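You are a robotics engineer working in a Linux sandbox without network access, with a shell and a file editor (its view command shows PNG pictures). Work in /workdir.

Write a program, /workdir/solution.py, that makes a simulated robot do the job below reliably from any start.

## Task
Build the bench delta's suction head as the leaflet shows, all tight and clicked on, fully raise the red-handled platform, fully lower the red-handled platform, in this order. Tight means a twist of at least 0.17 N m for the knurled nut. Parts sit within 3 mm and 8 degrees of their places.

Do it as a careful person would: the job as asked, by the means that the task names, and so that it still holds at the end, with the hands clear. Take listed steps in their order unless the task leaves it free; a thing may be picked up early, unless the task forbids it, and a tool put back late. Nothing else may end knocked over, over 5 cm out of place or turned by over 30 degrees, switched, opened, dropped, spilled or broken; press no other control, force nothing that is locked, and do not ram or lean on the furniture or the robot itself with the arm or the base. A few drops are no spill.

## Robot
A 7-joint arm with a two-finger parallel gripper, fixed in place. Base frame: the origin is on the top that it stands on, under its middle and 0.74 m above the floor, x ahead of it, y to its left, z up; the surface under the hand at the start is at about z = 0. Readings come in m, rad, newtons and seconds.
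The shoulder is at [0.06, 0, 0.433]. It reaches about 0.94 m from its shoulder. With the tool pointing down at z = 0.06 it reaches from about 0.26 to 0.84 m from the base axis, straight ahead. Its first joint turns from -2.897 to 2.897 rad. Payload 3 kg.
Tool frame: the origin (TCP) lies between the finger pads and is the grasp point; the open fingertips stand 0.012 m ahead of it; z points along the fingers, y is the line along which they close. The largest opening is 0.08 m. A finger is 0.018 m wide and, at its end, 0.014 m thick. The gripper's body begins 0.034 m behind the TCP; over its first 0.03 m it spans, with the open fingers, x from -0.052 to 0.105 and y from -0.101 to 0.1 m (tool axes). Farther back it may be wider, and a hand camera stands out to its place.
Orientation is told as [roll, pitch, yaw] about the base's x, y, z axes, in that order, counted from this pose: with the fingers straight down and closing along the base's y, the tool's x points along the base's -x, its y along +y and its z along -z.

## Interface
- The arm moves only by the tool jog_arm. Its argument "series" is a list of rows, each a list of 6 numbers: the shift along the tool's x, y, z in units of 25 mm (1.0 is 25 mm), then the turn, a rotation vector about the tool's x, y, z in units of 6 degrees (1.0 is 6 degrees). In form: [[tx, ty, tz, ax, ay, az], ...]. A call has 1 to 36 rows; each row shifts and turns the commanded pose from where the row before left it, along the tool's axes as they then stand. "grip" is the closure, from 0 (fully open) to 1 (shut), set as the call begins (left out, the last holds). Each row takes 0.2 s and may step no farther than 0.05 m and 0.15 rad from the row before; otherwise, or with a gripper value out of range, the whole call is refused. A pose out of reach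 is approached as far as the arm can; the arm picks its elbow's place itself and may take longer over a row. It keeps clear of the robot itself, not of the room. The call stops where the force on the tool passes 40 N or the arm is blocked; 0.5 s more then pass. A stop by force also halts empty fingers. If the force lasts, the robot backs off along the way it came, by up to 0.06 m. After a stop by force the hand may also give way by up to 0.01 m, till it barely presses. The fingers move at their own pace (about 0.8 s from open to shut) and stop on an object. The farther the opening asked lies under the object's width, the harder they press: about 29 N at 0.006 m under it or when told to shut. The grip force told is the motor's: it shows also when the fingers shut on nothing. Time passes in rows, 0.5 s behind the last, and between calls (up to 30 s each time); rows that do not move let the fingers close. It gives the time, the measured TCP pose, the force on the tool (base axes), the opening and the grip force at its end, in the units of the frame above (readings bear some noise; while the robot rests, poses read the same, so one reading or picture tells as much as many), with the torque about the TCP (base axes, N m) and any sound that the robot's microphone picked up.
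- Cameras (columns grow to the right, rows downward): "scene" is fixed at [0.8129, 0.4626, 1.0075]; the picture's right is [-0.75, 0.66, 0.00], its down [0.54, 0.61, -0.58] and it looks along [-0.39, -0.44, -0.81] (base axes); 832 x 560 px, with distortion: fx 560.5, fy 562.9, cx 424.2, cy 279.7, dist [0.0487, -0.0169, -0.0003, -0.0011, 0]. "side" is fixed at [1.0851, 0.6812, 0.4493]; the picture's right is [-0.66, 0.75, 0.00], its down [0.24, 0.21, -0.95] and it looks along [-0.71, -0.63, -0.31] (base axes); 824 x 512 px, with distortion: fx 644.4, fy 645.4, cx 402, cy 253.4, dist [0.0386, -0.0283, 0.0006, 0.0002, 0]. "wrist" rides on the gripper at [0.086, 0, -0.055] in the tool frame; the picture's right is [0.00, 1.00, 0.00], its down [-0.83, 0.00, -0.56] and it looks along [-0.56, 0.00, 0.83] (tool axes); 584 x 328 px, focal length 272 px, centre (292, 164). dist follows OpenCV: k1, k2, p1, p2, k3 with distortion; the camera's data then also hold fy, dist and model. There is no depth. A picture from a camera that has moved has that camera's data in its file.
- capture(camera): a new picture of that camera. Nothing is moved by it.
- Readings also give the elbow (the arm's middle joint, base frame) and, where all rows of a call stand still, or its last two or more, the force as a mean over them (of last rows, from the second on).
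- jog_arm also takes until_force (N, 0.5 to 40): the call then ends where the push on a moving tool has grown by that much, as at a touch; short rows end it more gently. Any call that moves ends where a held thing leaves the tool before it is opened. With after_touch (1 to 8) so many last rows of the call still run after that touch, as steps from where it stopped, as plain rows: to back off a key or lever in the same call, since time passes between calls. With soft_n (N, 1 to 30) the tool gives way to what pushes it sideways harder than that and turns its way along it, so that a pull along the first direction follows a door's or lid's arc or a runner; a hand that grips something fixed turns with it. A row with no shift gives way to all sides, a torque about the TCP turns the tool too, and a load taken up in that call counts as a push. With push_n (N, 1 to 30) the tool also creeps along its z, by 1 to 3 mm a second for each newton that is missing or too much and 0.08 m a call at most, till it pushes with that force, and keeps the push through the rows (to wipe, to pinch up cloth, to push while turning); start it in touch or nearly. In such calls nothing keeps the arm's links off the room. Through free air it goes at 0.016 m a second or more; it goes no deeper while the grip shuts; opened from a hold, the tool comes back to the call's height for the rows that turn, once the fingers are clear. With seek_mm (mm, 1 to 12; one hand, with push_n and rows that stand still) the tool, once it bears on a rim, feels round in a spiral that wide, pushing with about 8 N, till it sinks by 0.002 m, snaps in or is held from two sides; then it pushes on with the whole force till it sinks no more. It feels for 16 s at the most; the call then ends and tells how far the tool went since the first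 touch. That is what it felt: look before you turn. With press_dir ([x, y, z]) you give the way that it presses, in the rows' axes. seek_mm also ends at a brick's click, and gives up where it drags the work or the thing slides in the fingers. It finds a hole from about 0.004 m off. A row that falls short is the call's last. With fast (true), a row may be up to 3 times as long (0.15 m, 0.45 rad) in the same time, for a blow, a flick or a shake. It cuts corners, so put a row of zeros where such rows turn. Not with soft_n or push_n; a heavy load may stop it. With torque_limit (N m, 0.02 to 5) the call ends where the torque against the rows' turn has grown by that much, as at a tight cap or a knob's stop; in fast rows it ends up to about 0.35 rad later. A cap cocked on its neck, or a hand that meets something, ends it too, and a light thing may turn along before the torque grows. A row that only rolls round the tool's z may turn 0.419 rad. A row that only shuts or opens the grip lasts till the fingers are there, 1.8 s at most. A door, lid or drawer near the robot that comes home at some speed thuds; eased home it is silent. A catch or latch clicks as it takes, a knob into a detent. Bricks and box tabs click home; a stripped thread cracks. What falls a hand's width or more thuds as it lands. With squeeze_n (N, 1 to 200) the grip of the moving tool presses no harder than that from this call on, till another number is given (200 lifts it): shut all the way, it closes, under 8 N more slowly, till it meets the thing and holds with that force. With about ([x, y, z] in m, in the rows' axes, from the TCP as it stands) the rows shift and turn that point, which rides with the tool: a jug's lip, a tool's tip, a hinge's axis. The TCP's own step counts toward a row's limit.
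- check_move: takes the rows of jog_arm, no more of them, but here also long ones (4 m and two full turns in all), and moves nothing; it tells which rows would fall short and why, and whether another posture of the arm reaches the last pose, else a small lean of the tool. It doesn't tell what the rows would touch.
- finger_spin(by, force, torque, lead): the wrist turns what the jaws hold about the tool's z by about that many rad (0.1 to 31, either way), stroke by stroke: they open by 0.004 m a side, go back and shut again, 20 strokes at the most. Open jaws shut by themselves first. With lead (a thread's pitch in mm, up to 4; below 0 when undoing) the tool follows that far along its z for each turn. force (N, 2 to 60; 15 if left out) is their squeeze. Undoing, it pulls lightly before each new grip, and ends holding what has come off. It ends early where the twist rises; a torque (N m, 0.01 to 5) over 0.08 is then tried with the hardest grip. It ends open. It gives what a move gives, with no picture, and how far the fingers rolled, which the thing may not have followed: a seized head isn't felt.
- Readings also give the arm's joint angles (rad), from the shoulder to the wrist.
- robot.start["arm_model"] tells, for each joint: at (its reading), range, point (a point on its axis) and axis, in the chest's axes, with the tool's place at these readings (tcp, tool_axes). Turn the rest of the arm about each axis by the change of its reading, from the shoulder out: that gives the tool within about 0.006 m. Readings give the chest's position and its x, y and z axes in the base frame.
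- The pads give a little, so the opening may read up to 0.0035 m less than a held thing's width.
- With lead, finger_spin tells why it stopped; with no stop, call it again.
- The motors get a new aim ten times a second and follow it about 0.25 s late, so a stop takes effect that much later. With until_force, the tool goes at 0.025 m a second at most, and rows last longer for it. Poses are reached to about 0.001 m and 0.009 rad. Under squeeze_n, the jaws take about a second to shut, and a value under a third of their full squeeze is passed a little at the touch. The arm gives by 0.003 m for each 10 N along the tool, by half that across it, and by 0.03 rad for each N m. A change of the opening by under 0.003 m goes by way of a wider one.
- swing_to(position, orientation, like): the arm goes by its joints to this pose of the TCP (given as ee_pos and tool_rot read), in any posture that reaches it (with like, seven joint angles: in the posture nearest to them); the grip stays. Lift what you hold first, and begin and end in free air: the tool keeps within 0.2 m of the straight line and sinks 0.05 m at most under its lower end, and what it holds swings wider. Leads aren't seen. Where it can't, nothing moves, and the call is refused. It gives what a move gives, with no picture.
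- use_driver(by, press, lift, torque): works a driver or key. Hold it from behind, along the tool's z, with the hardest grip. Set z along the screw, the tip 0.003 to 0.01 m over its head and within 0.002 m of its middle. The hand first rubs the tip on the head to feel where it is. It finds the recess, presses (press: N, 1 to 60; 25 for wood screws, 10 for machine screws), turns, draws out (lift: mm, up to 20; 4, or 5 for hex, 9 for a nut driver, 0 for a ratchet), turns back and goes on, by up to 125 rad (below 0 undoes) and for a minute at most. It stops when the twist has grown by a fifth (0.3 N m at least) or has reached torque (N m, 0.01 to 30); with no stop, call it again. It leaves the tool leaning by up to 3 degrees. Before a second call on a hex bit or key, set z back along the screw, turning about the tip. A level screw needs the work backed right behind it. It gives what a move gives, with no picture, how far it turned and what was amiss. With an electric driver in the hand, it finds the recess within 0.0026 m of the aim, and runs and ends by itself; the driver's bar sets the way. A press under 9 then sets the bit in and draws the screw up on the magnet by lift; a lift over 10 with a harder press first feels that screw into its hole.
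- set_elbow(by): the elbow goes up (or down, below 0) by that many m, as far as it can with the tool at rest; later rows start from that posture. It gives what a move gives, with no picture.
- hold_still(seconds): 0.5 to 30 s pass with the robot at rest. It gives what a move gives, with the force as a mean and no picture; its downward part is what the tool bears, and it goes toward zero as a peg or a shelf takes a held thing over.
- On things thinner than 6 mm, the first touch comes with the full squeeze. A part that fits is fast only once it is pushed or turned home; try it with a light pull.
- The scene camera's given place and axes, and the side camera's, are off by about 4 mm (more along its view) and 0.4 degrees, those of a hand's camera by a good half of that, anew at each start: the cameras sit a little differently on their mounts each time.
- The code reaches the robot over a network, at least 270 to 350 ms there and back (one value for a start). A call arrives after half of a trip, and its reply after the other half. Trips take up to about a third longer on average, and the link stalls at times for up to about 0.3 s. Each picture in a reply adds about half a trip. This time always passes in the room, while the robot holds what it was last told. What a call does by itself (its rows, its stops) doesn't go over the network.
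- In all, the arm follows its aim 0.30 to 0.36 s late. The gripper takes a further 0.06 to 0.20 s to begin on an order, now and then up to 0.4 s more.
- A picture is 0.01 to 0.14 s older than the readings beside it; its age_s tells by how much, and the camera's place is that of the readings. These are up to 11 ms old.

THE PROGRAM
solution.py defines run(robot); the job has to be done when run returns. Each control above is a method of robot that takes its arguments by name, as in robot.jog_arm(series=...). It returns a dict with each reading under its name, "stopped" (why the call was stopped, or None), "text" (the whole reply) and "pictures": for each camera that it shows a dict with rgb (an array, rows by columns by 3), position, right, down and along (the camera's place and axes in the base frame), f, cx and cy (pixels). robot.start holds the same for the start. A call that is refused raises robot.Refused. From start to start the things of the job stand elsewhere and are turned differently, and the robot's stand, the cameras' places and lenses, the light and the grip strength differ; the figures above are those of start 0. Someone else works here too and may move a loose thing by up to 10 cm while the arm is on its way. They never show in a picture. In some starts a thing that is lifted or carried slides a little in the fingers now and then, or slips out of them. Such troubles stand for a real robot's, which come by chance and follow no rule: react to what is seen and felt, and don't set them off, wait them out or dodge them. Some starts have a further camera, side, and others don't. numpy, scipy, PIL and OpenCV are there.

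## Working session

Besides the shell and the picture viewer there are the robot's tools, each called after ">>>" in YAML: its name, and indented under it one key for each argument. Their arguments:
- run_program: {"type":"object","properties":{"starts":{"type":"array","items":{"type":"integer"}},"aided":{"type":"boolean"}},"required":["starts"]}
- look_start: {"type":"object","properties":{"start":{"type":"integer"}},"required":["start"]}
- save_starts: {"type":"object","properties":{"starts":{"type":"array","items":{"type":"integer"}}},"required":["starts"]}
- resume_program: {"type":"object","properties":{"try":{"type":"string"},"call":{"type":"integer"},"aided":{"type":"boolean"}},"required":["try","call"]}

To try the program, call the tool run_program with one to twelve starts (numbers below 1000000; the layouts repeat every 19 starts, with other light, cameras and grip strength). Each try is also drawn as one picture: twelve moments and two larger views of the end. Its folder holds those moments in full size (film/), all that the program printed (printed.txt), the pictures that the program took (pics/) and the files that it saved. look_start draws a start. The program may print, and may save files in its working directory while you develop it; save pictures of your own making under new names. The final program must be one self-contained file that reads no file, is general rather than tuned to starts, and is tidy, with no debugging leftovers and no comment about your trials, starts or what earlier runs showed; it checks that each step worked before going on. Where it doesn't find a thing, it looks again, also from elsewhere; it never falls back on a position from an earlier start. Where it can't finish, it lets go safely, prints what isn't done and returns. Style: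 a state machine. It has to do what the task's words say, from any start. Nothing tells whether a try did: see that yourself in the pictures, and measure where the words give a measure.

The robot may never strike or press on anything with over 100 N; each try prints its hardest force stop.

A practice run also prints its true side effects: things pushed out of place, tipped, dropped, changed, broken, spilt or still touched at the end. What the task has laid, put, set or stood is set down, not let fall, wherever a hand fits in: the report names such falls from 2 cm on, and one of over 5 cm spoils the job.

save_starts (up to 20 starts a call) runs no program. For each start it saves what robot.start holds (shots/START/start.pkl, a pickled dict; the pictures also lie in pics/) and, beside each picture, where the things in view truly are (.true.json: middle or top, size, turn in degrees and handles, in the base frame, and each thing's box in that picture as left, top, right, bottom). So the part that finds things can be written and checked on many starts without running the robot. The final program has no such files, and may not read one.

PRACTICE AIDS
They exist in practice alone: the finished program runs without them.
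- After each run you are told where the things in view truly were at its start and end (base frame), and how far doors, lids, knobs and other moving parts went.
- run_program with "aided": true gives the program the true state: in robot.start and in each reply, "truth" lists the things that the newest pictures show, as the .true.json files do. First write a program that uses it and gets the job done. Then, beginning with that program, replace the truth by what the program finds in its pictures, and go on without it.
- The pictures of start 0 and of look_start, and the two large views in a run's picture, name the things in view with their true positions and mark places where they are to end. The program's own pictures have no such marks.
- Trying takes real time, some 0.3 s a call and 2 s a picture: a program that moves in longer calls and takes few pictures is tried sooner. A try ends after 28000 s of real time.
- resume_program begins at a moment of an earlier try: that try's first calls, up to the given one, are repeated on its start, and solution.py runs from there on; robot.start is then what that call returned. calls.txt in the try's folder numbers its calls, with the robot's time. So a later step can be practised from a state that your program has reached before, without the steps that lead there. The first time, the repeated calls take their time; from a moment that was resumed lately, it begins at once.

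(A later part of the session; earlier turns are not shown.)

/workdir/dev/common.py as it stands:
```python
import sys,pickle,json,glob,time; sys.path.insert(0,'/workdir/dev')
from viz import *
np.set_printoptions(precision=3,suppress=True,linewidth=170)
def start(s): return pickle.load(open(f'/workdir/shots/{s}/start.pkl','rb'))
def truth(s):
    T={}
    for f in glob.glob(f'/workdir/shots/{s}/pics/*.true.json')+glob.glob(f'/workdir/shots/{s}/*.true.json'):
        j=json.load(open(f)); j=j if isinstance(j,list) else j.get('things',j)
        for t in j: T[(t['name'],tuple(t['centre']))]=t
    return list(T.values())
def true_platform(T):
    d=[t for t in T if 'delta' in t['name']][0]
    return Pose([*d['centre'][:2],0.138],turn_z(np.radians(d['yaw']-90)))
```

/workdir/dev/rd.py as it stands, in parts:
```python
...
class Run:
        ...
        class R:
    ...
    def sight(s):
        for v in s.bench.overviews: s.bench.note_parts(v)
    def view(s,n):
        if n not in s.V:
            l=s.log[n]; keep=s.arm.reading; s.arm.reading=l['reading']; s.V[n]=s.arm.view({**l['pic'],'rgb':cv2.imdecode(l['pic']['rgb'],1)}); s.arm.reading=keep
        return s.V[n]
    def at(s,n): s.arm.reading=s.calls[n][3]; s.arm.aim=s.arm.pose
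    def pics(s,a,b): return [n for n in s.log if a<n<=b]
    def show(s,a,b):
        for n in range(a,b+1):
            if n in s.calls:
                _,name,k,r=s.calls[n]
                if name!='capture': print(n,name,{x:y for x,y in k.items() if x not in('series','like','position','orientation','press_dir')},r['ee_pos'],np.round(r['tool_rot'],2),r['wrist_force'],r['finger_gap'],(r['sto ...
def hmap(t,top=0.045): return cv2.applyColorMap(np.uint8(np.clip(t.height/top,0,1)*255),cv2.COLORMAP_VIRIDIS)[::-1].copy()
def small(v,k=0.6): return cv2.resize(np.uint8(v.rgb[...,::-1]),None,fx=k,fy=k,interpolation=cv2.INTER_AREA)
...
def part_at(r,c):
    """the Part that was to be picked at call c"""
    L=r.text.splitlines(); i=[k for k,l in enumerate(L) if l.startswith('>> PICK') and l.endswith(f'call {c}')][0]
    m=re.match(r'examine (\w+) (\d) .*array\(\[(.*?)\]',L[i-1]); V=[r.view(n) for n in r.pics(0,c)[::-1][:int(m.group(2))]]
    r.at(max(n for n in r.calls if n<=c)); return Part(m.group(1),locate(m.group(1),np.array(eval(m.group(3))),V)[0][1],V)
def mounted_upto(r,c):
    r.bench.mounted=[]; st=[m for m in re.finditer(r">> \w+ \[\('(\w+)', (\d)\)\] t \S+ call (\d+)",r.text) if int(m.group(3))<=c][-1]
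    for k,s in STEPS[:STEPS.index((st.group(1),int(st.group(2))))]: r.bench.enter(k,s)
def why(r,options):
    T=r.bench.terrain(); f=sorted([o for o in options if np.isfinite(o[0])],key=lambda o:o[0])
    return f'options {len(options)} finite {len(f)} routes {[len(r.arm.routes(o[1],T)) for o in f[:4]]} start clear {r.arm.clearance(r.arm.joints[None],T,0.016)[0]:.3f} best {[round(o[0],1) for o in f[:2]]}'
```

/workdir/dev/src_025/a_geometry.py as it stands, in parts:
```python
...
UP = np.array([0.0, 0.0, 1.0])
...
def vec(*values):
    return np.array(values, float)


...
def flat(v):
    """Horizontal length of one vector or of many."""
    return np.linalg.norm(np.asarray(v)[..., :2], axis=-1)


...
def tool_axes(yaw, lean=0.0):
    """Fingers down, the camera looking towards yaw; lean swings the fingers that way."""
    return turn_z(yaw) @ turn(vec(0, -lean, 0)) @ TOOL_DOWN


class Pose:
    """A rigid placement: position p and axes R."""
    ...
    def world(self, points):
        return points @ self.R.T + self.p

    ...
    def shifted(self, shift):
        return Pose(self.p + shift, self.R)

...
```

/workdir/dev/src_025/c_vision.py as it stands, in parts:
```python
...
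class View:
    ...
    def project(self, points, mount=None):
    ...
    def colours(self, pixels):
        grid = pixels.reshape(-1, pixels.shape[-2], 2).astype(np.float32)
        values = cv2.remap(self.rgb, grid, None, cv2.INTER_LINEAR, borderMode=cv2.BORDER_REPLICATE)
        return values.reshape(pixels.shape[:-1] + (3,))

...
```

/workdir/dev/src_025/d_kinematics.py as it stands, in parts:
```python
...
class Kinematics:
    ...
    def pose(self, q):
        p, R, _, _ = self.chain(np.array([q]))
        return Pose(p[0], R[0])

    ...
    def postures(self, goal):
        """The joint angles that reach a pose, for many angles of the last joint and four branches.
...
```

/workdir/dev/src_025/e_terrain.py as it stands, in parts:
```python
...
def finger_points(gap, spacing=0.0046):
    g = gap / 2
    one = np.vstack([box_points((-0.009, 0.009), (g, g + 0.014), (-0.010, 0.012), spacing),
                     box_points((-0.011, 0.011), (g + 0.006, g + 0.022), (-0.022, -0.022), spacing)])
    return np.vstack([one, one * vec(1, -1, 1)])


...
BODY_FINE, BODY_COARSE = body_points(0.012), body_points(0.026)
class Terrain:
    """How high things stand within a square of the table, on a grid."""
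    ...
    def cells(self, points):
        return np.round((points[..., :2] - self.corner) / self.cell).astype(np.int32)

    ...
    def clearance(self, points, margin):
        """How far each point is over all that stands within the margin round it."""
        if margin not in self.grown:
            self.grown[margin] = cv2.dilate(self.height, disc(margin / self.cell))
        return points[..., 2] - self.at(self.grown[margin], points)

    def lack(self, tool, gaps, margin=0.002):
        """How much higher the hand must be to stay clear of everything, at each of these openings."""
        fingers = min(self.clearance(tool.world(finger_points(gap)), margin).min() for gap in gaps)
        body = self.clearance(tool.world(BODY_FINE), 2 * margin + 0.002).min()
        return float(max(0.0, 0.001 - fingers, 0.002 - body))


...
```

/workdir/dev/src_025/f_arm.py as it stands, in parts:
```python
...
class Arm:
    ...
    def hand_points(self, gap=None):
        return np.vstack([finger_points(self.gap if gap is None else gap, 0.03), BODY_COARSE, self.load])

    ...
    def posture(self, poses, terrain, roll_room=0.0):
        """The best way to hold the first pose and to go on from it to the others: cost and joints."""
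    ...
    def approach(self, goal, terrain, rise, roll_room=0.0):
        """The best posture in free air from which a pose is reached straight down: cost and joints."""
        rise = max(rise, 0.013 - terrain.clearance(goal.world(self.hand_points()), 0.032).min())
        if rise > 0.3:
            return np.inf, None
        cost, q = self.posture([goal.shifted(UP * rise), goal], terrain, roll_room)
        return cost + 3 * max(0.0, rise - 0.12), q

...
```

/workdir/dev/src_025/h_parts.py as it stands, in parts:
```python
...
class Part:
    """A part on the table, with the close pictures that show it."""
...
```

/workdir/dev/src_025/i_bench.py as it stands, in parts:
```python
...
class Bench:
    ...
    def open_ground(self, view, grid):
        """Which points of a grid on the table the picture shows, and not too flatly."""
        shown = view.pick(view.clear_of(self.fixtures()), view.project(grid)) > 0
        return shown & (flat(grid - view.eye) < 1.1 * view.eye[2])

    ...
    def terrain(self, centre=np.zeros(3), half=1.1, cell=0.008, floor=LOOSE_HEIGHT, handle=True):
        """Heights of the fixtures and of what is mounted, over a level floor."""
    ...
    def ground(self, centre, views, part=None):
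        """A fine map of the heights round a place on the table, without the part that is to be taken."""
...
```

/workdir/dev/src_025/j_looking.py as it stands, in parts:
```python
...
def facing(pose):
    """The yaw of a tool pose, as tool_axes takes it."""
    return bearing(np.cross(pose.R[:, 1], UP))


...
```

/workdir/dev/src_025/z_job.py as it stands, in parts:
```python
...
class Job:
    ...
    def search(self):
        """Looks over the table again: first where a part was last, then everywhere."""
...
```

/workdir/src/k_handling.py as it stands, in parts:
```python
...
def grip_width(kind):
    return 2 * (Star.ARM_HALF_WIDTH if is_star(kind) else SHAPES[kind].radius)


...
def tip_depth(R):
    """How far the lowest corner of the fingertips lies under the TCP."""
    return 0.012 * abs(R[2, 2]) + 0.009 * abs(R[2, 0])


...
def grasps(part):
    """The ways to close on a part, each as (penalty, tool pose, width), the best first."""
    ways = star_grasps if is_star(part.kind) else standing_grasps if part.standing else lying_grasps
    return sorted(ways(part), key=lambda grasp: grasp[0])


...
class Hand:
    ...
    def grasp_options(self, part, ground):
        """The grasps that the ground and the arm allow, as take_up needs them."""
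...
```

View /workdir/runs/026_start132/film.png

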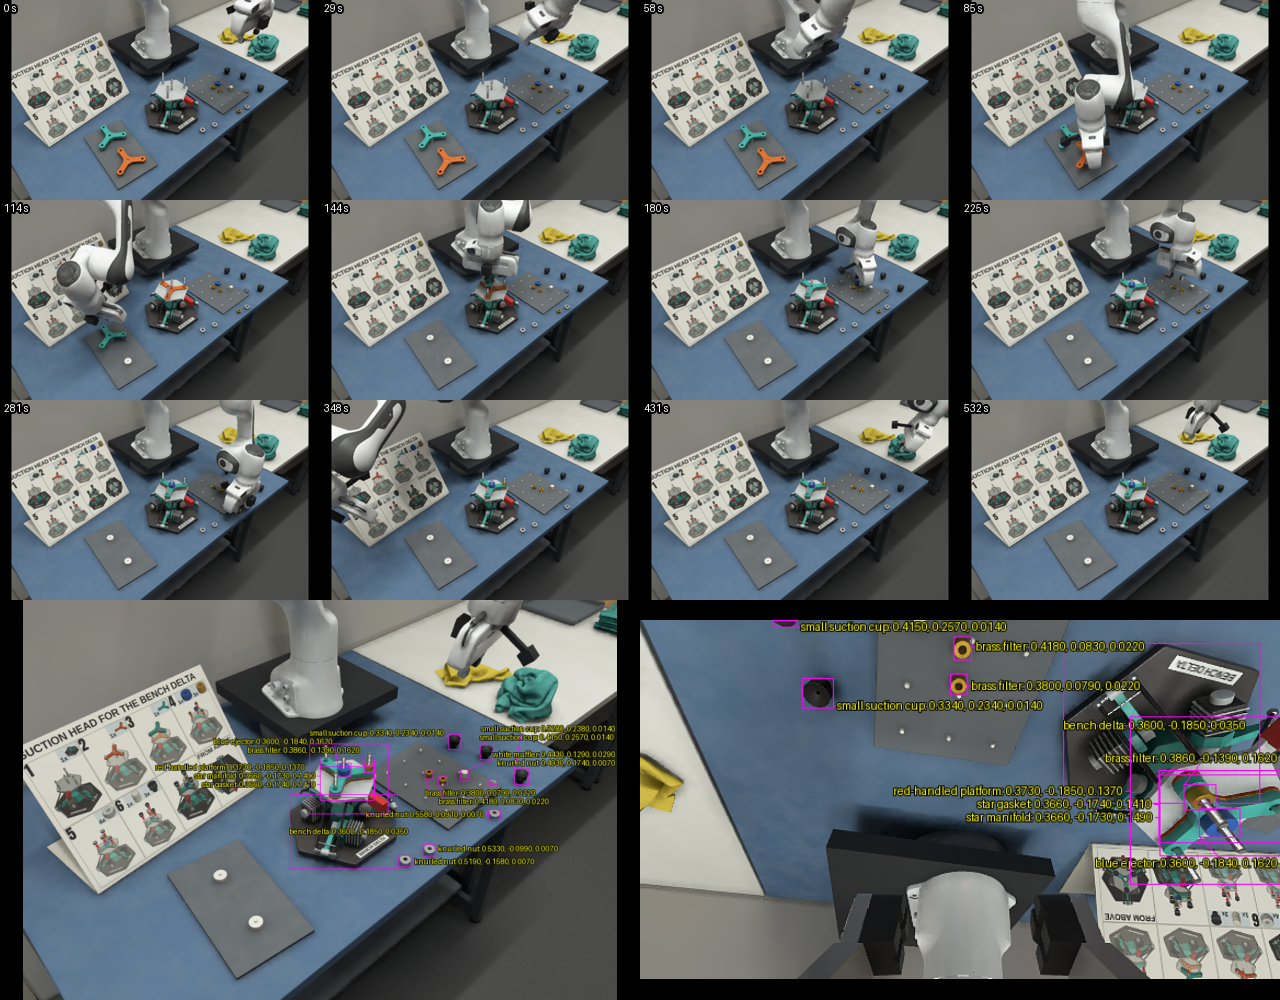

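```bash
cd /workdir; sed -n "/>> FETCH \[('ejector/,/>> CHECK \[('ejector/p" runs/026_start132/log.txt | cut -c1-200; python - <<'E'
import sys; sys.path.insert(0,'dev')
from rd import *
r=Run('026_start132'); c=int(re.search(r">> PICK \[\('ejector.* call (\d+)",r.text).group(1)); r.show(c,c+16)
P=r.pics(c-5,c+30); print(P)
cv2.imwrite('v/a.png',np.vstack([np.hstack([small(r.view(n),0.9) for n in P[i:i+2]]) for i in (0,2,4)]))
E
```

```text
>> FETCH [('ejector', 3)] t 160.3 call 75
examine ejector 1 [(0.96, array([0.371 , 0.1207, 0.0111]), 16)]
examine ejector 2 [(0.91, array([0.3687, 0.1198, 0.0144]), 0)]
>> PICK [('ejector', 3)] t 171.0 call 80
grasp lean 0 opening 0.012 tips 0.0094
hover 0.9 [-0.1  0.2  0. ] 1.0
>> MOUNT [('ejector', 3)] t 193.2 call 90
in hand [0.82 0.79] [(array([ 1.5, -0.1,  0.5]), 0.4), (array([ 1.5, -0. ,  0.5]), 1.1)]
platform [0.79 0.71] [array([0.4, 0.1]), array([0.4, 0.1])]
  mount sunk 40.9 of 41.0 aside [0.6 0.9] False [0.3, 0.8, 0.9]
  mount sunk 40.9 of 41.0 aside [0.6 0.9] False [0.3, 0.8, 0.9]
  mount sunk 40.9 of 41.0 aside [0.6 0.9] False [0.3, 0.8, 0.9]
>> CHECK [('ejector', 3)] t 216.4 call 101
81 swing_to {} [0.369, 0.1199, 0.0714] [0.   0.   1.05] [0.1, 0.2, -1.2] 0.0309  
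82 jog_arm {'grip': 0.52} [0.369, 0.1197, 0.0714] [0.   0.   1.05] [-0.5, 0.0, -0.5] 0.038  
84 jog_arm {'until_force': 5} [0.3686, 0.1205, 0.0399] [0.   0.   1.05] [-1.0, 0.6, 0.1] 0.038  
85 jog_arm {} [0.3685, 0.1205, 0.0399] [0.   0.   1.05] [-0.4, -0.1, 0.4] 0.038  
86 jog_arm {} [0.3688, 0.1191, 0.04] [0.   0.   1.05] [1.0, 0.3, 0.6] 0.038  
87 jog_arm {} [0.3686, 0.1205, 0.0389] [-0.    0.    1.04] [0.2, 0.5, -0.2] 0.038  
88 jog_arm {'until_force': 4} [0.3695, 0.1198, 0.0204] [-0.    0.    1.04] [-0.6, -0.2, -0.1] 0.038  
89 jog_arm {'grip': 1.0} [0.368, 0.1207, 0.0207] [0.   0.   1.04] [-4.1, -0.2, 4.6] 0.0247  
90 jog_arm {} [0.369, 0.1195, 0.0464] [-0.    0.    1.04] [0.4, -0.4, 0.4] 0.0244  
91 jog_arm {'until_force': 15} [0.3686, 0.1198, 0.0651] [-0.    0.    1.04] [0.3, -1.1, 0.2] 0.0244  
92 swing_to {} [0.3597, -0.1856, 0.2497] [ 0.   -0.    0.53] [-1.2, 0.3, -0.2] 0.0244  
93 swing_to {} [0.36, -0.185, 0.2261] [-0.   -0.    0.53] [-0.8, -0.1, -0.2] 0.0244  
95 jog_arm {} [0.3617, -0.1859, 0.2124] [0.   0.01 0.53] [-0.2, 0.4, -0.1] 0.0244  
96 jog_arm {} [0.3615, -0.1832, 0.2124] [0.   0.01 0.53] [0.2, -0.3, 0.2] 0.0244  
[78, 80, 83, 94, 102, 104, 106, 108, 110]
```

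View /workdir/v/a.png

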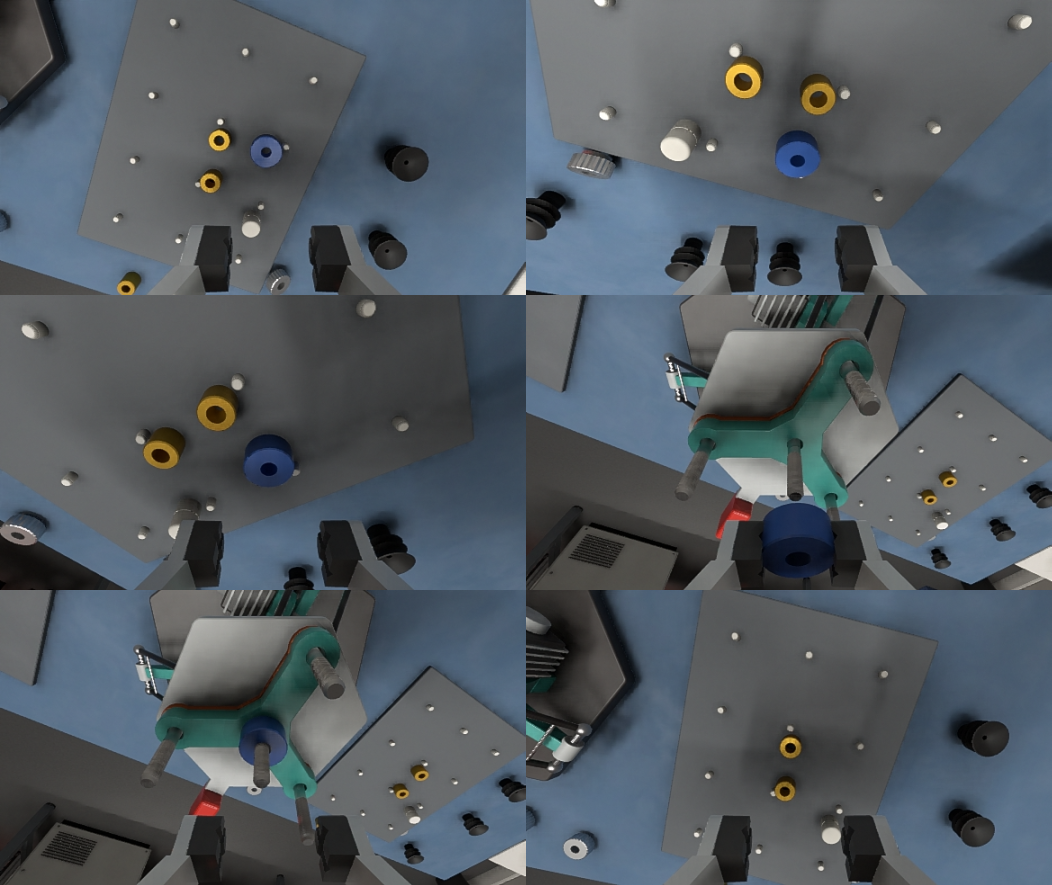

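```bash
cd /workdir; cat > dev/t56.py <<'E'
import pickle,glob,numpy as np
F=[]
for d in sorted(glob.glob('/workdir/runs/02[2456]_start*/data.pkl')):
    C=pickle.load(open(d,'rb'))['calls']
    for i,c in enumerate(C):
        if c[1]=='jog_arm' and c[2].get('grip')==1.0 and c[3]['ee_pos'][2]<0.06:
            F.append((np.linalg.norm(c[3]['wrist_force']),d.split('/')[3],c[0],c[3]['wrist_force'],c[3]['finger_gap'],C[i+1][3]['finger_gap'],bool(C[i-1][3]['stopped']),C[i+1][3]['wrist_force']))
print(len(F),np.percentile([f[0] for f in F],[50,90,97,99]))
for f in sorted(F,reverse=True)[:14]: print(round(f[0],1),*f[1:])
print()
for f in sorted(F,key=lambda f:f[5]-f[4])[:6]: print(round(f[0],1),*f[1:])
E
python dev/t56.py; sed -n "/>> FETCH \[('filter', 2/,\$p" runs/026_start119/log.txt | cut -c1-150 | head -40;  sed -n "/>> FETCH \[('nut', 2/,\$p" runs/026_start116/log.txt | grep -v "examine\|FETCH" | cut -c1-190 | head -50
```

```text
379 [0.80622577 1.37477271 1.75243107 3.14145703]
6.2 026_start132 89 [-4.1, -0.2, 4.6] 0.0247 0.0244 False [0.4, -0.4, 0.4]
4.3 026_start121 378 [-1.3, 0.1, 4.1] 0.015 0.015 False [-0.7, -0.9, -0.5]
3.9 026_start120 316 [3.2, 2.2, 0.3] 0.0128 0.0128 False [-0.1, 0.3, -0.1]
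3.4 022_start24 132 [-0.7, -1.1, 3.1] 0.0168 0.0168 False [0.6, 0.1, 0.5]
3.1 022_start24 108 [1.0, -0.8, 2.8] 0.0162 0.0162 False [0.2, 0.3, -0.6]
2.8 026_start125 399 [-1.4, 2.4, -0.3] 0.0258 0.0258 False [0.0, 0.4, -0.1]
2.8 025_start122 432 [0.5, 1.5, 2.3] 0.0271 0.0271 False [0.5, 0.3, -0.1]
2.5 022_start24 483 [2.5, -0.2, -0.1] 0.0269 0.0269 False [0.5, -0.4, 0.5]
2.1 026_start131 316 [1.9, 0.6, -0.7] 0.0231 0.0231 False [1.0, 0.3, -0.5]
1.9 025_start124 449 [-0.8, 1.7, 0.3] 0.0264 0.0264 False [1.6, -0.4, -0.1]
1.8 026_start116 81 [0.7, 0.0, 1.7] 0.026 0.026 False [-0.4, 0.8, 0.2]
1.8 022_start21 264 [-0.1, 0.8, 1.6] 0.0217 0.0217 False [0.0, 0.4, 1.3]
1.7 022_start25 519 [0.4, 1.1, 1.2] 0.0275 0.0275 False [0.5, 0.2, -0.4]
1.7 022_start36 438 [1.5, -0.7, -0.2] 0.027 0.027 False [-0.5, -0.6, 0.3]

0.6 022_start33 422 [0.2, -0.1, 0.6] 0.0281 0.0278 False [-0.4, -0.2, 0.3]
6.2 026_start132 89 [-4.1, -0.2, 4.6] 0.0247 0.0244 False [0.4, -0.4, 0.4]
1.1 026_start126 117 [0.0, -0.7, -0.8] 0.0164 0.0162 False [-0.3, 0.5, 0.2]
1.1 024_start25 136 [-0.7, -0.2, -0.8] 0.014 0.0139 False [-0.3, -0.4, 0.0]
1.6 022_start36 89 [-0.4, 0.1, 1.5] 0.0258 0.0257 False [0.5, 0.6, 0.1]
1.2 025_start114 113 [0.1, 1.0, -0.6] 0.0159 0.0158 False [0.6, -0.3, 0.3]
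>> FETCH [('filter', 2)] t 300.0 call 142
examine filter 1 [(0.86, array([0.2248, 0.1243, 0.0096]), 88)]
examine filter 2 [(0.85, array([0.2252, 0.1247, 0.0085]), 89)]
examine filter 3 [(0.84, array([0.2251, 0.1247, 0.0085]), 89)]
examine filter 4 [(0.81, array([0.2251, 0.1245, 0.0082]), 90)]
>> PICK [('filter', 2)] t 318.2 call 150
grasp lean 25 opening 0.012 tips 0.0011
hover 0.04 [1.8 1.1 0. ] 1.0
PICK: the filter is no longer where it was
>> FETCH [('filter', 2)] t 328.7 call 155
examine filter 1 [(0.08, array([0.2272, 0.1309, 0.0186]), 30)]
>> FETCH [('filter', 2)] t 332.9 call 158
>> SEARCH [('filter', 2)] t 332.9 call 158
>> FETCH [('filter', 2)] t 341.8 call 164
examine filter 1 [(0.73, array([0.1554, 0.1318, 0.0093]), 89)]
examine filter 2 [(0.73, array([0.1545, 0.1315, 0.0079]), 90)]
examine filter 3 [(0.76, array([0.1545, 0.1315, 0.0078]), 90)]
examine filter 4 [(0.65, array([0.1545, 0.1315, 0.0078]), 90)]
>> FETCH [('filter', 2)] t 360.8 call 172
>> SEARCH [('filter', 2)] t 360.8 call 172
>> FETCH [('filter', 2)] t 434.9 call 208
>> SEARCH [('filter', 2)] t 434.9 call 208
>> FETCH [('filter', 2)] t 515.6 call 251
examine filter 1 [(0.76, array([0.1585, 0.133 , 0.0147]), 89)]
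examine filter 2 [(0.8, array([0.1546, 0.1314, 0.008 ]), 90)]
examine filter 3 [(0.78, array([0.1546, 0.1314, 0.0077]), 89)]
examine filter 4 [(0.67, array([0.1545, 0.1314, 0.0077]), 90)]
>> FETCH [('filter', 2)] t 538.4 call 261
>> SEARCH [('filter', 2)] t 538.4 call 261
>> GIVE_UP [('filter', 2)] t 538.4 call 261
>> PARK [('filter', 2)] t 538.4 call 261
Not done: mount a filter, mount a nut, mount a nut, mount a nut, mount a nut, mount a muffler, mount a cup, mount a cup, mount a cup, raise the platfo
>> PICK [('nut', 2)] t 1206.1 call 342
grasp lean 35 opening 0.012 tips 0.0114
hover 0.52 [0.4 0.6 0. ] 1.0
PICK: the fingers met something beside the part
>> SEARCH [('nut', 2)] t 1311.0 call 390
>> PICK [('nut', 2)] t 1365.1 call 417
grasp lean 35 opening 0.005 tips 0.0115
hover 0.61 [0.6 0.6 0. ] 1.0
PICK: the fingers met something beside the part
>> PICK [('nut', 2)] t 1446.2 call 458
grasp lean 35 opening 0.012 tips 0.0113
hover 0.6 [0.5 0.2 0. ] 1.0
PICK: the fingers met something beside the part
>> SEARCH [('nut', 2)] t 1476.8 call 472
>> PICK [('nut', 2)] t 1765.4 call 608
grasp lean 35 opening 0.005 tips 0.0114
hover 0.53 [0.6 0.4 0. ] 1.0
PICK: the fingers met something beside the part
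>> PICK [('nut', 2)] t 1812.7 call 629
grasp lean 35 opening 0.005 tips 0.0112
hover 0.62 [0.9 0.4 0. ] 1.0
PICK: the fingers met something beside the part
>> SEARCH [('nut', 2)] t 1830.0 call 638
>> SEARCH [('nut', 2)] t 1962.0 call 714
>> GIVE_UP [('nut', 2)] t 1962.0 call 714
>> PARK [('nut', 2)] t 1962.0 call 714
Not done: mount a nut, mount a muffler, mount a cup, mount a cup, mount a cup, raise the platform, lower the platform
```

```bash
cd /workdir; python - <<'E'
import sys; sys.path.insert(0,'dev')
from rd import *
r=Run('026_start116'); r.show(343,356); print(r.calls[353][3]['joint angles'],r.calls[353][3]['elbow']); r.show(425,428); r.show(466,470)
for n in range(343,356):
    if n in r.calls and r.calls[n][3].get('stopped'): print(n,r.calls[n][3]['stopped'])
r2=Run('022_start21')
for n,c in r2.calls.items():
    if c[1]=='jog_arm' and c[2].get('grip')==1.0 and abs(c[3]['ee_pos'][0]-.212)<.01: r2.show(n-2,n); print(c[3]['joint angles'])
E
ls runs/026_start116/film | head -20
```

```text
343 swing_to {} [0.2164, 0.0012, 0.0952] [ 0.   -0.61 -2.88] [0.6, -0.2, 0.4] 0.0348  
344 jog_arm {'grip': 0.5650000000000001} [0.2166, 0.0014, 0.0953] [ 0.   -0.61 -2.88] [0.3, -0.7, 0.1] 0.0348  
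345 jog_arm {'until_force': 6} [0.2157, 0.0009, 0.0766] [ 0.   -0.61 -2.88] [-0.3, -0.3, 0.0] 0.0348  
347 jog_arm {'until_force': 5} [0.2162, 0.0022, 0.048] [ 0.   -0.6  -2.88] [0.5, -0.1, 0.4] 0.0348 stopped in row 7: the force on the tool changed by as much a 
348 jog_arm {} [0.2161, 0.0022, 0.0452] [ 0.   -0.58 -2.88] [-5.2, -1.6, 8.6] 0.0348  
349 jog_arm {} [0.2163, 0.0018, 0.0454] [-0.   -0.59 -2.88] [-6.5, -4.6, 16.7] 0.0348  
350 jog_arm {} [0.2164, 0.0022, 0.0454] [ 0.   -0.59 -2.88] [-9.1, -2.6, 25.2] 0.0348  
351 jog_arm {'until_force': 4} [0.2166, 0.0023, 0.0447] [ 0.   -0.58 -2.89] [-0.5, 0.3, 0.1] 0.0348 stopped in row 2: the force on the tool changed by as much a 
352 jog_arm {'until_force': 15} [0.2147, 0.0022, 0.129] [ 0.   -0.58 -2.88] [-0.1, -0.6, 1.0] 0.0348  
353 swing_to {} [0.372, 0.0179, 0.1445] [-0.    0.38  0.06] [0.0, -0.8, 0.3] 0.0348  
355 swing_to {} [0.3276, 0.4237, 0.1442] [0.   0.39 1.01] [-0.8, -0.5, 0.1] 0.0348  
[-0.03, 0.202, 0.079, 2.719, -0.038, 0.604, 0.03] [0.2052, 0.0017, 0.7262]
425 jog_arm {} [0.2164, 0.0025, 0.0453] [-0.   -0.58 -2.88] [-11.3, -4.8, 25.2] 0.028  
426 jog_arm {'until_force': 4} [0.2168, 0.0024, 0.0446] [ 0.   -0.57 -2.88] [-0.3, 0.8, -0.1] 0.028 stopped in row 2: the force on the tool changed by as much a 
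427 jog_arm {'until_force': 15} [0.2151, 0.0019, 0.1288] [ 0.   -0.58 -2.88] [0.4, -0.8, -1.7] 0.028  
428 swing_to {} [0.4114, 0.3966, 0.1453] [-0.    0.38 -2.3 ] [0.0, 0.0, 1.1] 0.028  
466 jog_arm {} [0.2171, 0.0021, 0.0452] [ 0.   -0.58 -2.89] [-5.5, -3.5, 23.1] 0.0347  
467 jog_arm {'until_force': 4} [0.2172, 0.0021, 0.0443] [ 0.01 -0.57 -2.89] [-0.6, -0.1, -0.7] 0.0347 stopped in row 2: the force on the tool changed by as much a 
468 jog_arm {'until_force': 15} [0.2153, 0.0022, 0.1284] [ 0.01 -0.58 -2.89] [-0.3, 1.2, -0.3] 0.0347  
469 swing_to {} [0.3692, 0.4324, 0.145] [0.   0.38 0.95] [-0.1, 0.2, -0.5] 0.0347  
347 stopped in row 7: the force on the tool changed by as much as was asked; the commanded pose now lies on the row's line, as far along as the tool got
351 stopped in row 2: the force on the tool changed by as much as was asked; the commanded pose now lies on the row's line, as far along as the tool got
458 jog_arm {} [0.2114, -0.0001, 0.0421] [-0.    0.78  0.52] [-0.3, -0.1, -0.7] 0.0348  
459 jog_arm {'until_force': 4} [0.2115, 0.0008, 0.0264] [-0.    0.78  0.52] [-1.1, -0.2, 0.5] 0.0348  
460 jog_arm {'grip': 1.0} [0.2115, 0.0007, 0.0263] [-0.    0.78  0.52] [0.4, 0.1, 1.0] 0.0213  
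[0.731, 0.742, -0.286, 2.759, 0.29, 0.473, -0.398]
00_0s.png
01_51s.png
02_93s.png
03_156s.png
04_220s.png
05_343s.png
06_477s.png
07_906s.png
08_1107s.png
09_1371s.png
10_1601s.png
11_1965s.png
```

View /workdir/runs/026_start116/film.png

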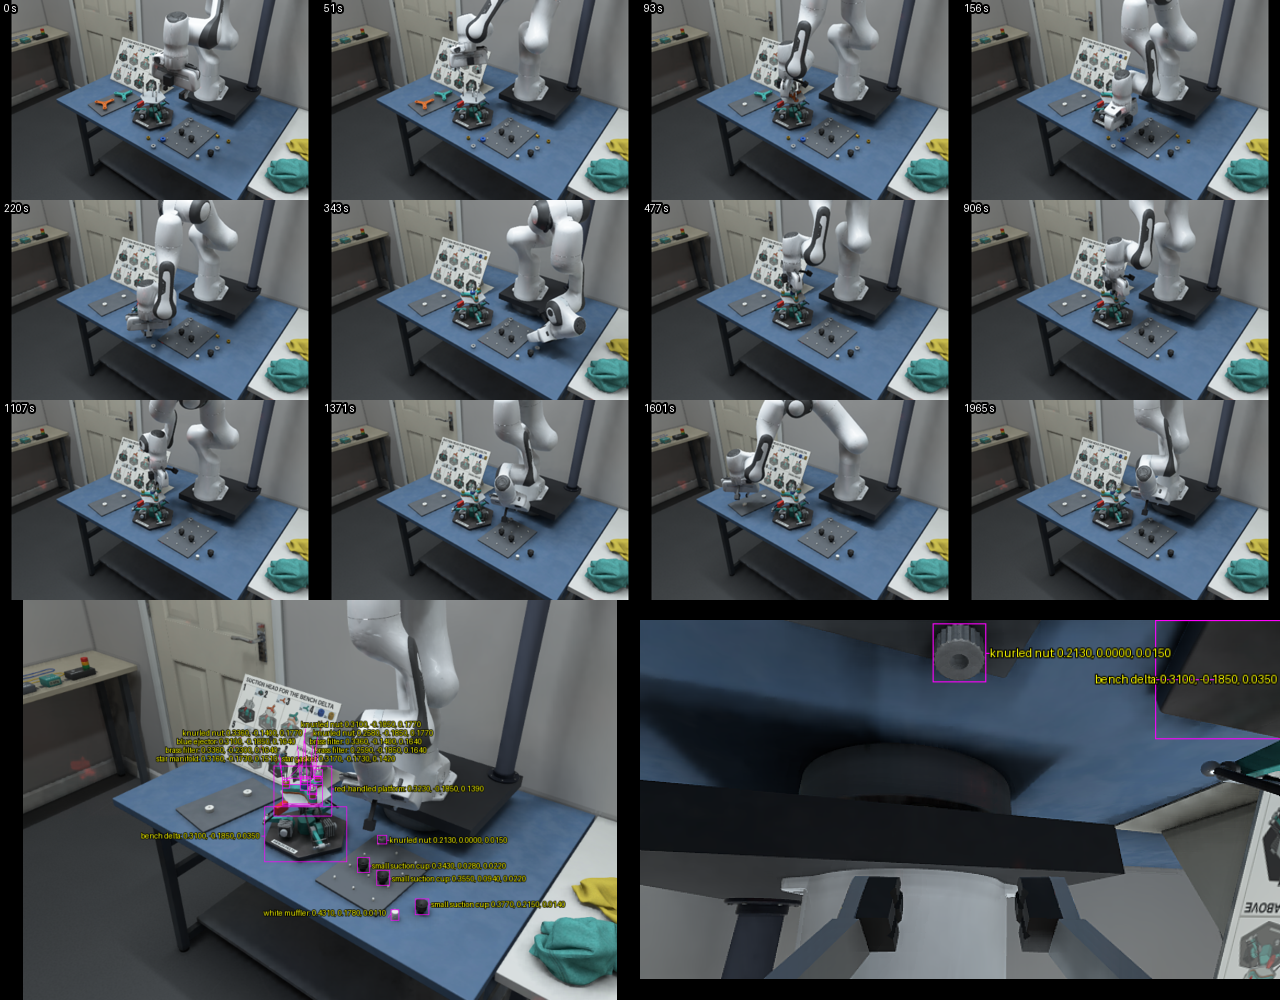

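```bash
cd /workdir; cat > dev/t57.py <<'E'
from rd import *
r=Run('026_start116'); r.sight(); c=342; mounted_upto(r,c); p=part_at(r,c)
print(p.pose.p,p.highest_grip,len(p.views))
g=r.bench.ground(p.pose.p,p.views+r.bench.overviews,p); T=r.bench.terrain()
O=r.hand.grasp_options(p,g); print(why(r,O))
for o in sorted(O,key=lambda o:o[0])[:8]:
    tool,w,op=o[2]; print(f' | {o[0]:.1f} yaw {np.degrees(facing(tool)):.0f} lean {np.degrees(np.arcsin(-tool.R[2,0])):.0f} w {w:.3f}+{op-w:.3f} tips {tool.p[2]-tip_depth(tool.R):.4f}')
print('reachable')
for pen,tool,w in grasps(p):
    if flat(tool.p-p.pose.p)<.001:
        a=r.arm.approach(tool,T,0.05)[0]
        if np.isfinite(a): print(f'{pen:.2f} yaw {np.degrees(facing(tool)):.0f} lean {np.degrees(np.arcsin(-tool.R[2,0])):.0f} a {a:.1f}', 'fing',round(g.clearance(tool.world(finger_points(w+.007)),.002).min(),3),'body',round(g.clearance(tool.world(BODY_FINE),.006).min(),3))
grid=g.grid(0.009)
ims=[np.uint8(v.colours(v.project(grid))*(0.4+0.6*r.bench.open_ground(v,grid)[...,None]))[::-1,:,::-1] for v in p.views[:2]]
cv2.imwrite('/workdir/v/a.png',cv2.resize(np.hstack(ims+[hmap(g)]),None,fx=2,fy=2,interpolation=cv2.INTER_NEAREST))
E
python dev/t57.py
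```

```text
[0.212  0.0002 0.0143] 0.016735567751760952 2
options 204 finite 0 routes [] start clear 0.016 best []
 | inf yaw 180 lean -0 w 0.023+0.005 tips 0.0113
 | inf yaw 165 lean 5 w 0.023+0.005 tips 0.0113
 | inf yaw 180 lean 5 w 0.023+0.012 tips 0.0113
 | inf yaw 180 lean 5 w 0.023+0.007 tips 0.0113
 | inf yaw 180 lean 5 w 0.023+0.005 tips 0.0113
 | inf yaw -165 lean 5 w 0.023+0.005 tips 0.0113
 | inf yaw 165 lean 10 w 0.023+0.012 tips 0.0113
 | inf yaw 165 lean 10 w 0.023+0.007 tips 0.0113
reachable
```

View /workdir/v/a.png

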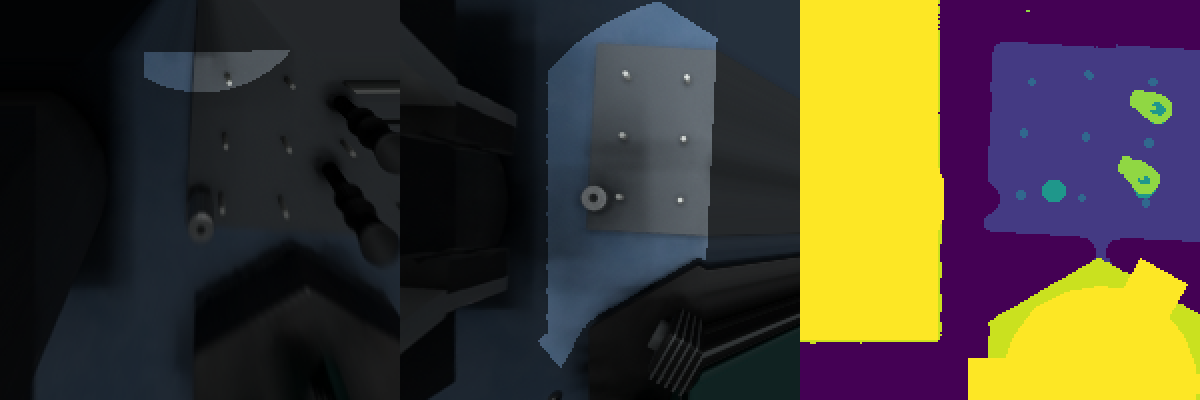

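```bash
cd /workdir; cat src/d_kinematics.py; cat > dev/t58.py <<'E'
from rd import *
r=Run('026_start116'); c=342; mounted_upto(r,c); r.at(341); T=r.bench.terrain(); a=r.arm
for yaw in (-30,0,15,30,45,60,150,165,180,195,210):
  s=''
  for lean in ((-50,-45,-40,-35) if abs(yaw)<90 else (35,30)):
    R=tool_axes(np.radians(yaw),np.radians(lean)); tool=Pose(vec(.212,0,.0113+tip_depth(R)),R)
    rise=max(.05,0.013-T.clearance(tool.world(a.hand_points()),0.032).min())
    q=a.kin.postures(tool); ok=~np.isnan(q).any(axis=1)
    s+=f' | {lean} rise {rise:.2f} n {ok.sum()} col {flat(tool.world(a.hand_points())-a.kin.shoulder).min():.3f} p {a.posture([tool.shifted(UP*.07),tool],T)[0]:.1f}'
  print(yaw,s)
E
python dev/t58.py
```

```text
from c_vision import *  #dev

# ---------------------------------------------------------------- kinematics


def dots(a, b):
    return np.sum(a * b, axis=-1)


def spun(v, axis, angle):
    """Vectors turned about a unit axis; all arguments may be stacks."""
    c, s = np.cos(angle)[..., None], np.sin(angle)[..., None]
    return v * c + np.cross(axis, v) * s + axis * dots(axis, v)[..., None] * (1 - c)


def angle_about(axis, a, b):
    """The turn about a unit axis that takes the direction of a to that of b."""
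    return np.arctan2(dots(axis, np.cross(a, b)), dots(a, b) - dots(axis, a) * dots(axis, b))


def triad(a, b):
    normal = unit(np.cross(a, b))
    return np.stack([a, normal, np.cross(a, normal)], axis=-1)


class Kinematics:
    """The arm's joints as robot.start describes them. All methods work on many postures at once."""

    def __init__(self, start):
        model = start["arm_model"]
        chest = Pose(start["chest position"], np.array(start["chest axes"]).T)
        self.at = np.array(model["at"])
        self.low, self.high = np.array(model["range"]).T
        self.points = chest.world(np.array(model["point"]))
        self.axes = unit(np.array(model["axis"]) @ chest.R.T)
        self.skews = np.cross(np.eye(3), self.axes[:, None])
        self.tool = chest @ Pose(model["tcp"], np.array(model["tool_axes"]).T)
        self.shoulder = self.points[0]

    def chain(self, q):
        """Tool positions, tool axes, and a point and the axis of every joint."""
        n = len(q)
        R, p = np.tile(np.eye(3), (n, 1, 1)), np.zeros((n, 3))
        points, axes = np.empty((n, 7, 3)), np.empty((n, 7, 3))
        for i, K in enumerate(self.skews):
            a = (q[:, i] - self.at[i])[:, None, None]
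            points[:, i], axes[:, i] = R @ self.points[i] + p, R @ self.axes[i]
            R = R @ (np.eye(3) + np.sin(a) * K + (1 - np.cos(a)) * (K @ K))
            p = points[:, i] - R @ self.points[i]
        return R @ self.tool.p + p, R @ self.tool.R, points, axes

    def pose(self, q):
        p, R, _, _ = self.chain(np.array([q]))
        return Pose(p[0], R[0])

    def room(self, q):
        """How far each joint is from its nearer limit."""
        return np.minimum(q - self.low, self.high - q)

    def postures(self, goal):
        """The joint angles that reach a pose, for many angles of the last joint and four branches.

        The same row holds the same branch for every pose; it is NaN where the arm can't reach.
        """
        a, shoulder, elbow, wrist = self.axes, self.shoulder, self.points[3], self.points[4]
        rolls = np.arange(self.low[6], self.high[6], 0.06)
        t7 = np.repeat(rolls, 4) - self.at[6]
        swivel, mirror = np.tile([1, 1, -1, -1], len(rolls)), np.tile([1, -1, 1, -1], len(rolls))
        move = goal @ self.tool.inverse()
        arm = move.world(self.points[6] + spun(wrist - self.points[6], a[6], -t7)) - shoulder
        hinge = spun(a[5], a[6], -t7) @ move.R.T
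        upper, lower = shoulder - elbow, wrist - elbow
        with np.errstate(invalid="ignore", divide="ignore"):
            inner = np.arccos((upper @ upper + lower @ lower - dots(arm, arm))
                              / (2 * np.linalg.norm(upper) * np.linalg.norm(lower)))
            t4 = angle_about(a[3], lower, upper) - inner
            chord, forearm = unit(spun(lower, a[3], t4) - upper), spun(a[4], a[3], t4)
            across = unit(np.cross(hinge, arm))
            toward = np.cross(across, hinge)
            share = dots(chord, forearm) / dots(toward, unit(arm))
            aimed = toward * share[:, None] + across * (swivel * np.sqrt(1 - share ** 2))[:, None]
        R = triad(unit(arm), aimed) @ triad(chord, forearm).transpose(0, 2, 1)
        pointing = R @ a[2]
        pitch = unit(np.cross(a[0], pointing)) * mirror[:, None]
        t1 = angle_about(a[0], a[1], pitch)
        t2 = angle_about(pitch, spun(a[2], a[0], t1), pointing)
        t3 = angle_about(pointing, pitch, R @ a[1])
        t5 = angle_about(aimed, (R @ spun(a[5], a[3], t4)[..., None])[..., 0], hinge)
        t6 = angle_about(hinge, aimed, spun(a[4], a[6], -t7) @ move.R.T)
        middle = (self.low + self.high) / 2
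        q = middle + wrap(np.column_stack([t1, t2, t3, t4, t5, t6, t7]) + self.at - middle)
        q[~(self.room(q) > 0).all(axis=1)] = np.nan
        return q
-30  | -50 rise 0.49 n 49 col 0.122 p inf | -45 rise 0.49 n 49 col 0.114 p inf | -40 rise 0.49 n 57 col 0.107 p inf | -35 rise 0.49 n 75 col 0.099 p inf
0  | -50 rise 0.38 n 49 col 0.128 p inf | -45 rise 0.39 n 47 col 0.119 p inf | -40 rise 0.39 n 45 col 0.110 p inf | -35 rise 0.39 n 57 col 0.101 p inf
15  | -50 rise 0.49 n 49 col 0.125 p 0.4 | -45 rise 0.49 n 47 col 0.116 p inf | -40 rise 0.49 n 48 col 0.107 p inf | -35 rise 0.49 n 54 col 0.098 p inf
30  | -50 rise 0.49 n 52 col 0.122 p inf | -45 rise 0.49 n 46 col 0.114 p inf | -40 rise 0.49 n 51 col 0.107 p inf | -35 rise 0.49 n 56 col 0.099 p inf
45  | -50 rise 0.50 n 53 col 0.120 p inf | -45 rise 0.50 n 52 col 0.116 p inf | -40 rise 0.50 n 64 col 0.111 p inf | -35 rise 0.50 n 81 col 0.106 p inf
60  | -50 rise 0.50 n 57 col 0.093 p inf | -45 rise 0.50 n 65 col 0.090 p inf | -40 rise 0.50 n 92 col 0.087 p inf | -35 rise 0.50 n 111 col 0.083 p inf
150  | 35 rise 0.49 n 65 col 0.126 p inf | 30 rise 0.49 n 80 col 0.123 p inf
165  | 35 rise 0.49 n 56 col 0.132 p inf | 30 rise 0.49 n 74 col 0.126 p inf
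180  | 35 rise 0.11 n 51 col 0.135 p inf | 30 rise 0.42 n 70 col 0.129 p 1.1
195  | 35 rise 0.49 n 54 col 0.132 p inf | 30 rise 0.49 n 75 col 0.126 p 0.9
210  | 35 rise 0.49 n 64 col 0.126 p inf | 30 rise 0.49 n 88 col 0.123 p inf
```

```bash
cd /workdir; cat > dev/t59.py <<'E'
from rd import *
rows=[]
for name,g0 in (('026_start132',89),('026_start121',378),('022_start24',132),('022_start24',108),('026_start125',399),('025_start122',432)):
    r=Run(name); r.sight(); c=max(int(m.group(1)) for m in re.finditer(r'>> PICK .* call (\d+)',r.text) if int(m.group(1))<=g0)
    mounted_upto(r,c); p=part_at(r,c); hv=r.view(r.pics(c,g0)[0]); r.at(g0); tool=r.arm.pose; w=grip_width(p.kind)
    t=time.time(); G=[r.bench.ground(p.pose.p,V+r.bench.overviews,Part(p.kind,p.pose,V)) for V in (p.views,[hv]+p.views)]; t=time.time()-t
    print(name,p.kind,[round(g.lack(tool,(w,w+.012)),4) for g in G],round(t/2,2))
    f=Terrain(p.pose.p,.04,.0005); grid=f.grid(.009)
    ims=[np.uint8(v.colours(v.project(grid)))[::-1,:,::-1].copy() for v in [hv]+p.views[:2]]
    for g in G:
        f.height=g.at(g.height,grid); ims.append(hmap(f))
    for im in ims:
        for x,y in f.cells(tool.world(finger_points(w))[tool.world(finger_points(w))[:,2]<tool.p[2]-.009]): cv2.circle(im,(int(x),159-int(y)),1,(0,0,255),-1)
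    rows.append(np.vstack(ims))
cv2.imwrite('/workdir/v/a.png',np.hstack(rows))
E
python dev/t59.py
```

```text
026_start132 ejector [0.0, 0.0] 0.1
026_start121 muffler [0.0, 0.0] 0.13
022_start24 filter [0.0007, 0.0007] 0.1
022_start24 filter [0.0, 0.0] 0.11
026_start125 cup [0.0, 0.0039] 0.1
025_start122 cup [0.0, 0.0044] 0.11
```

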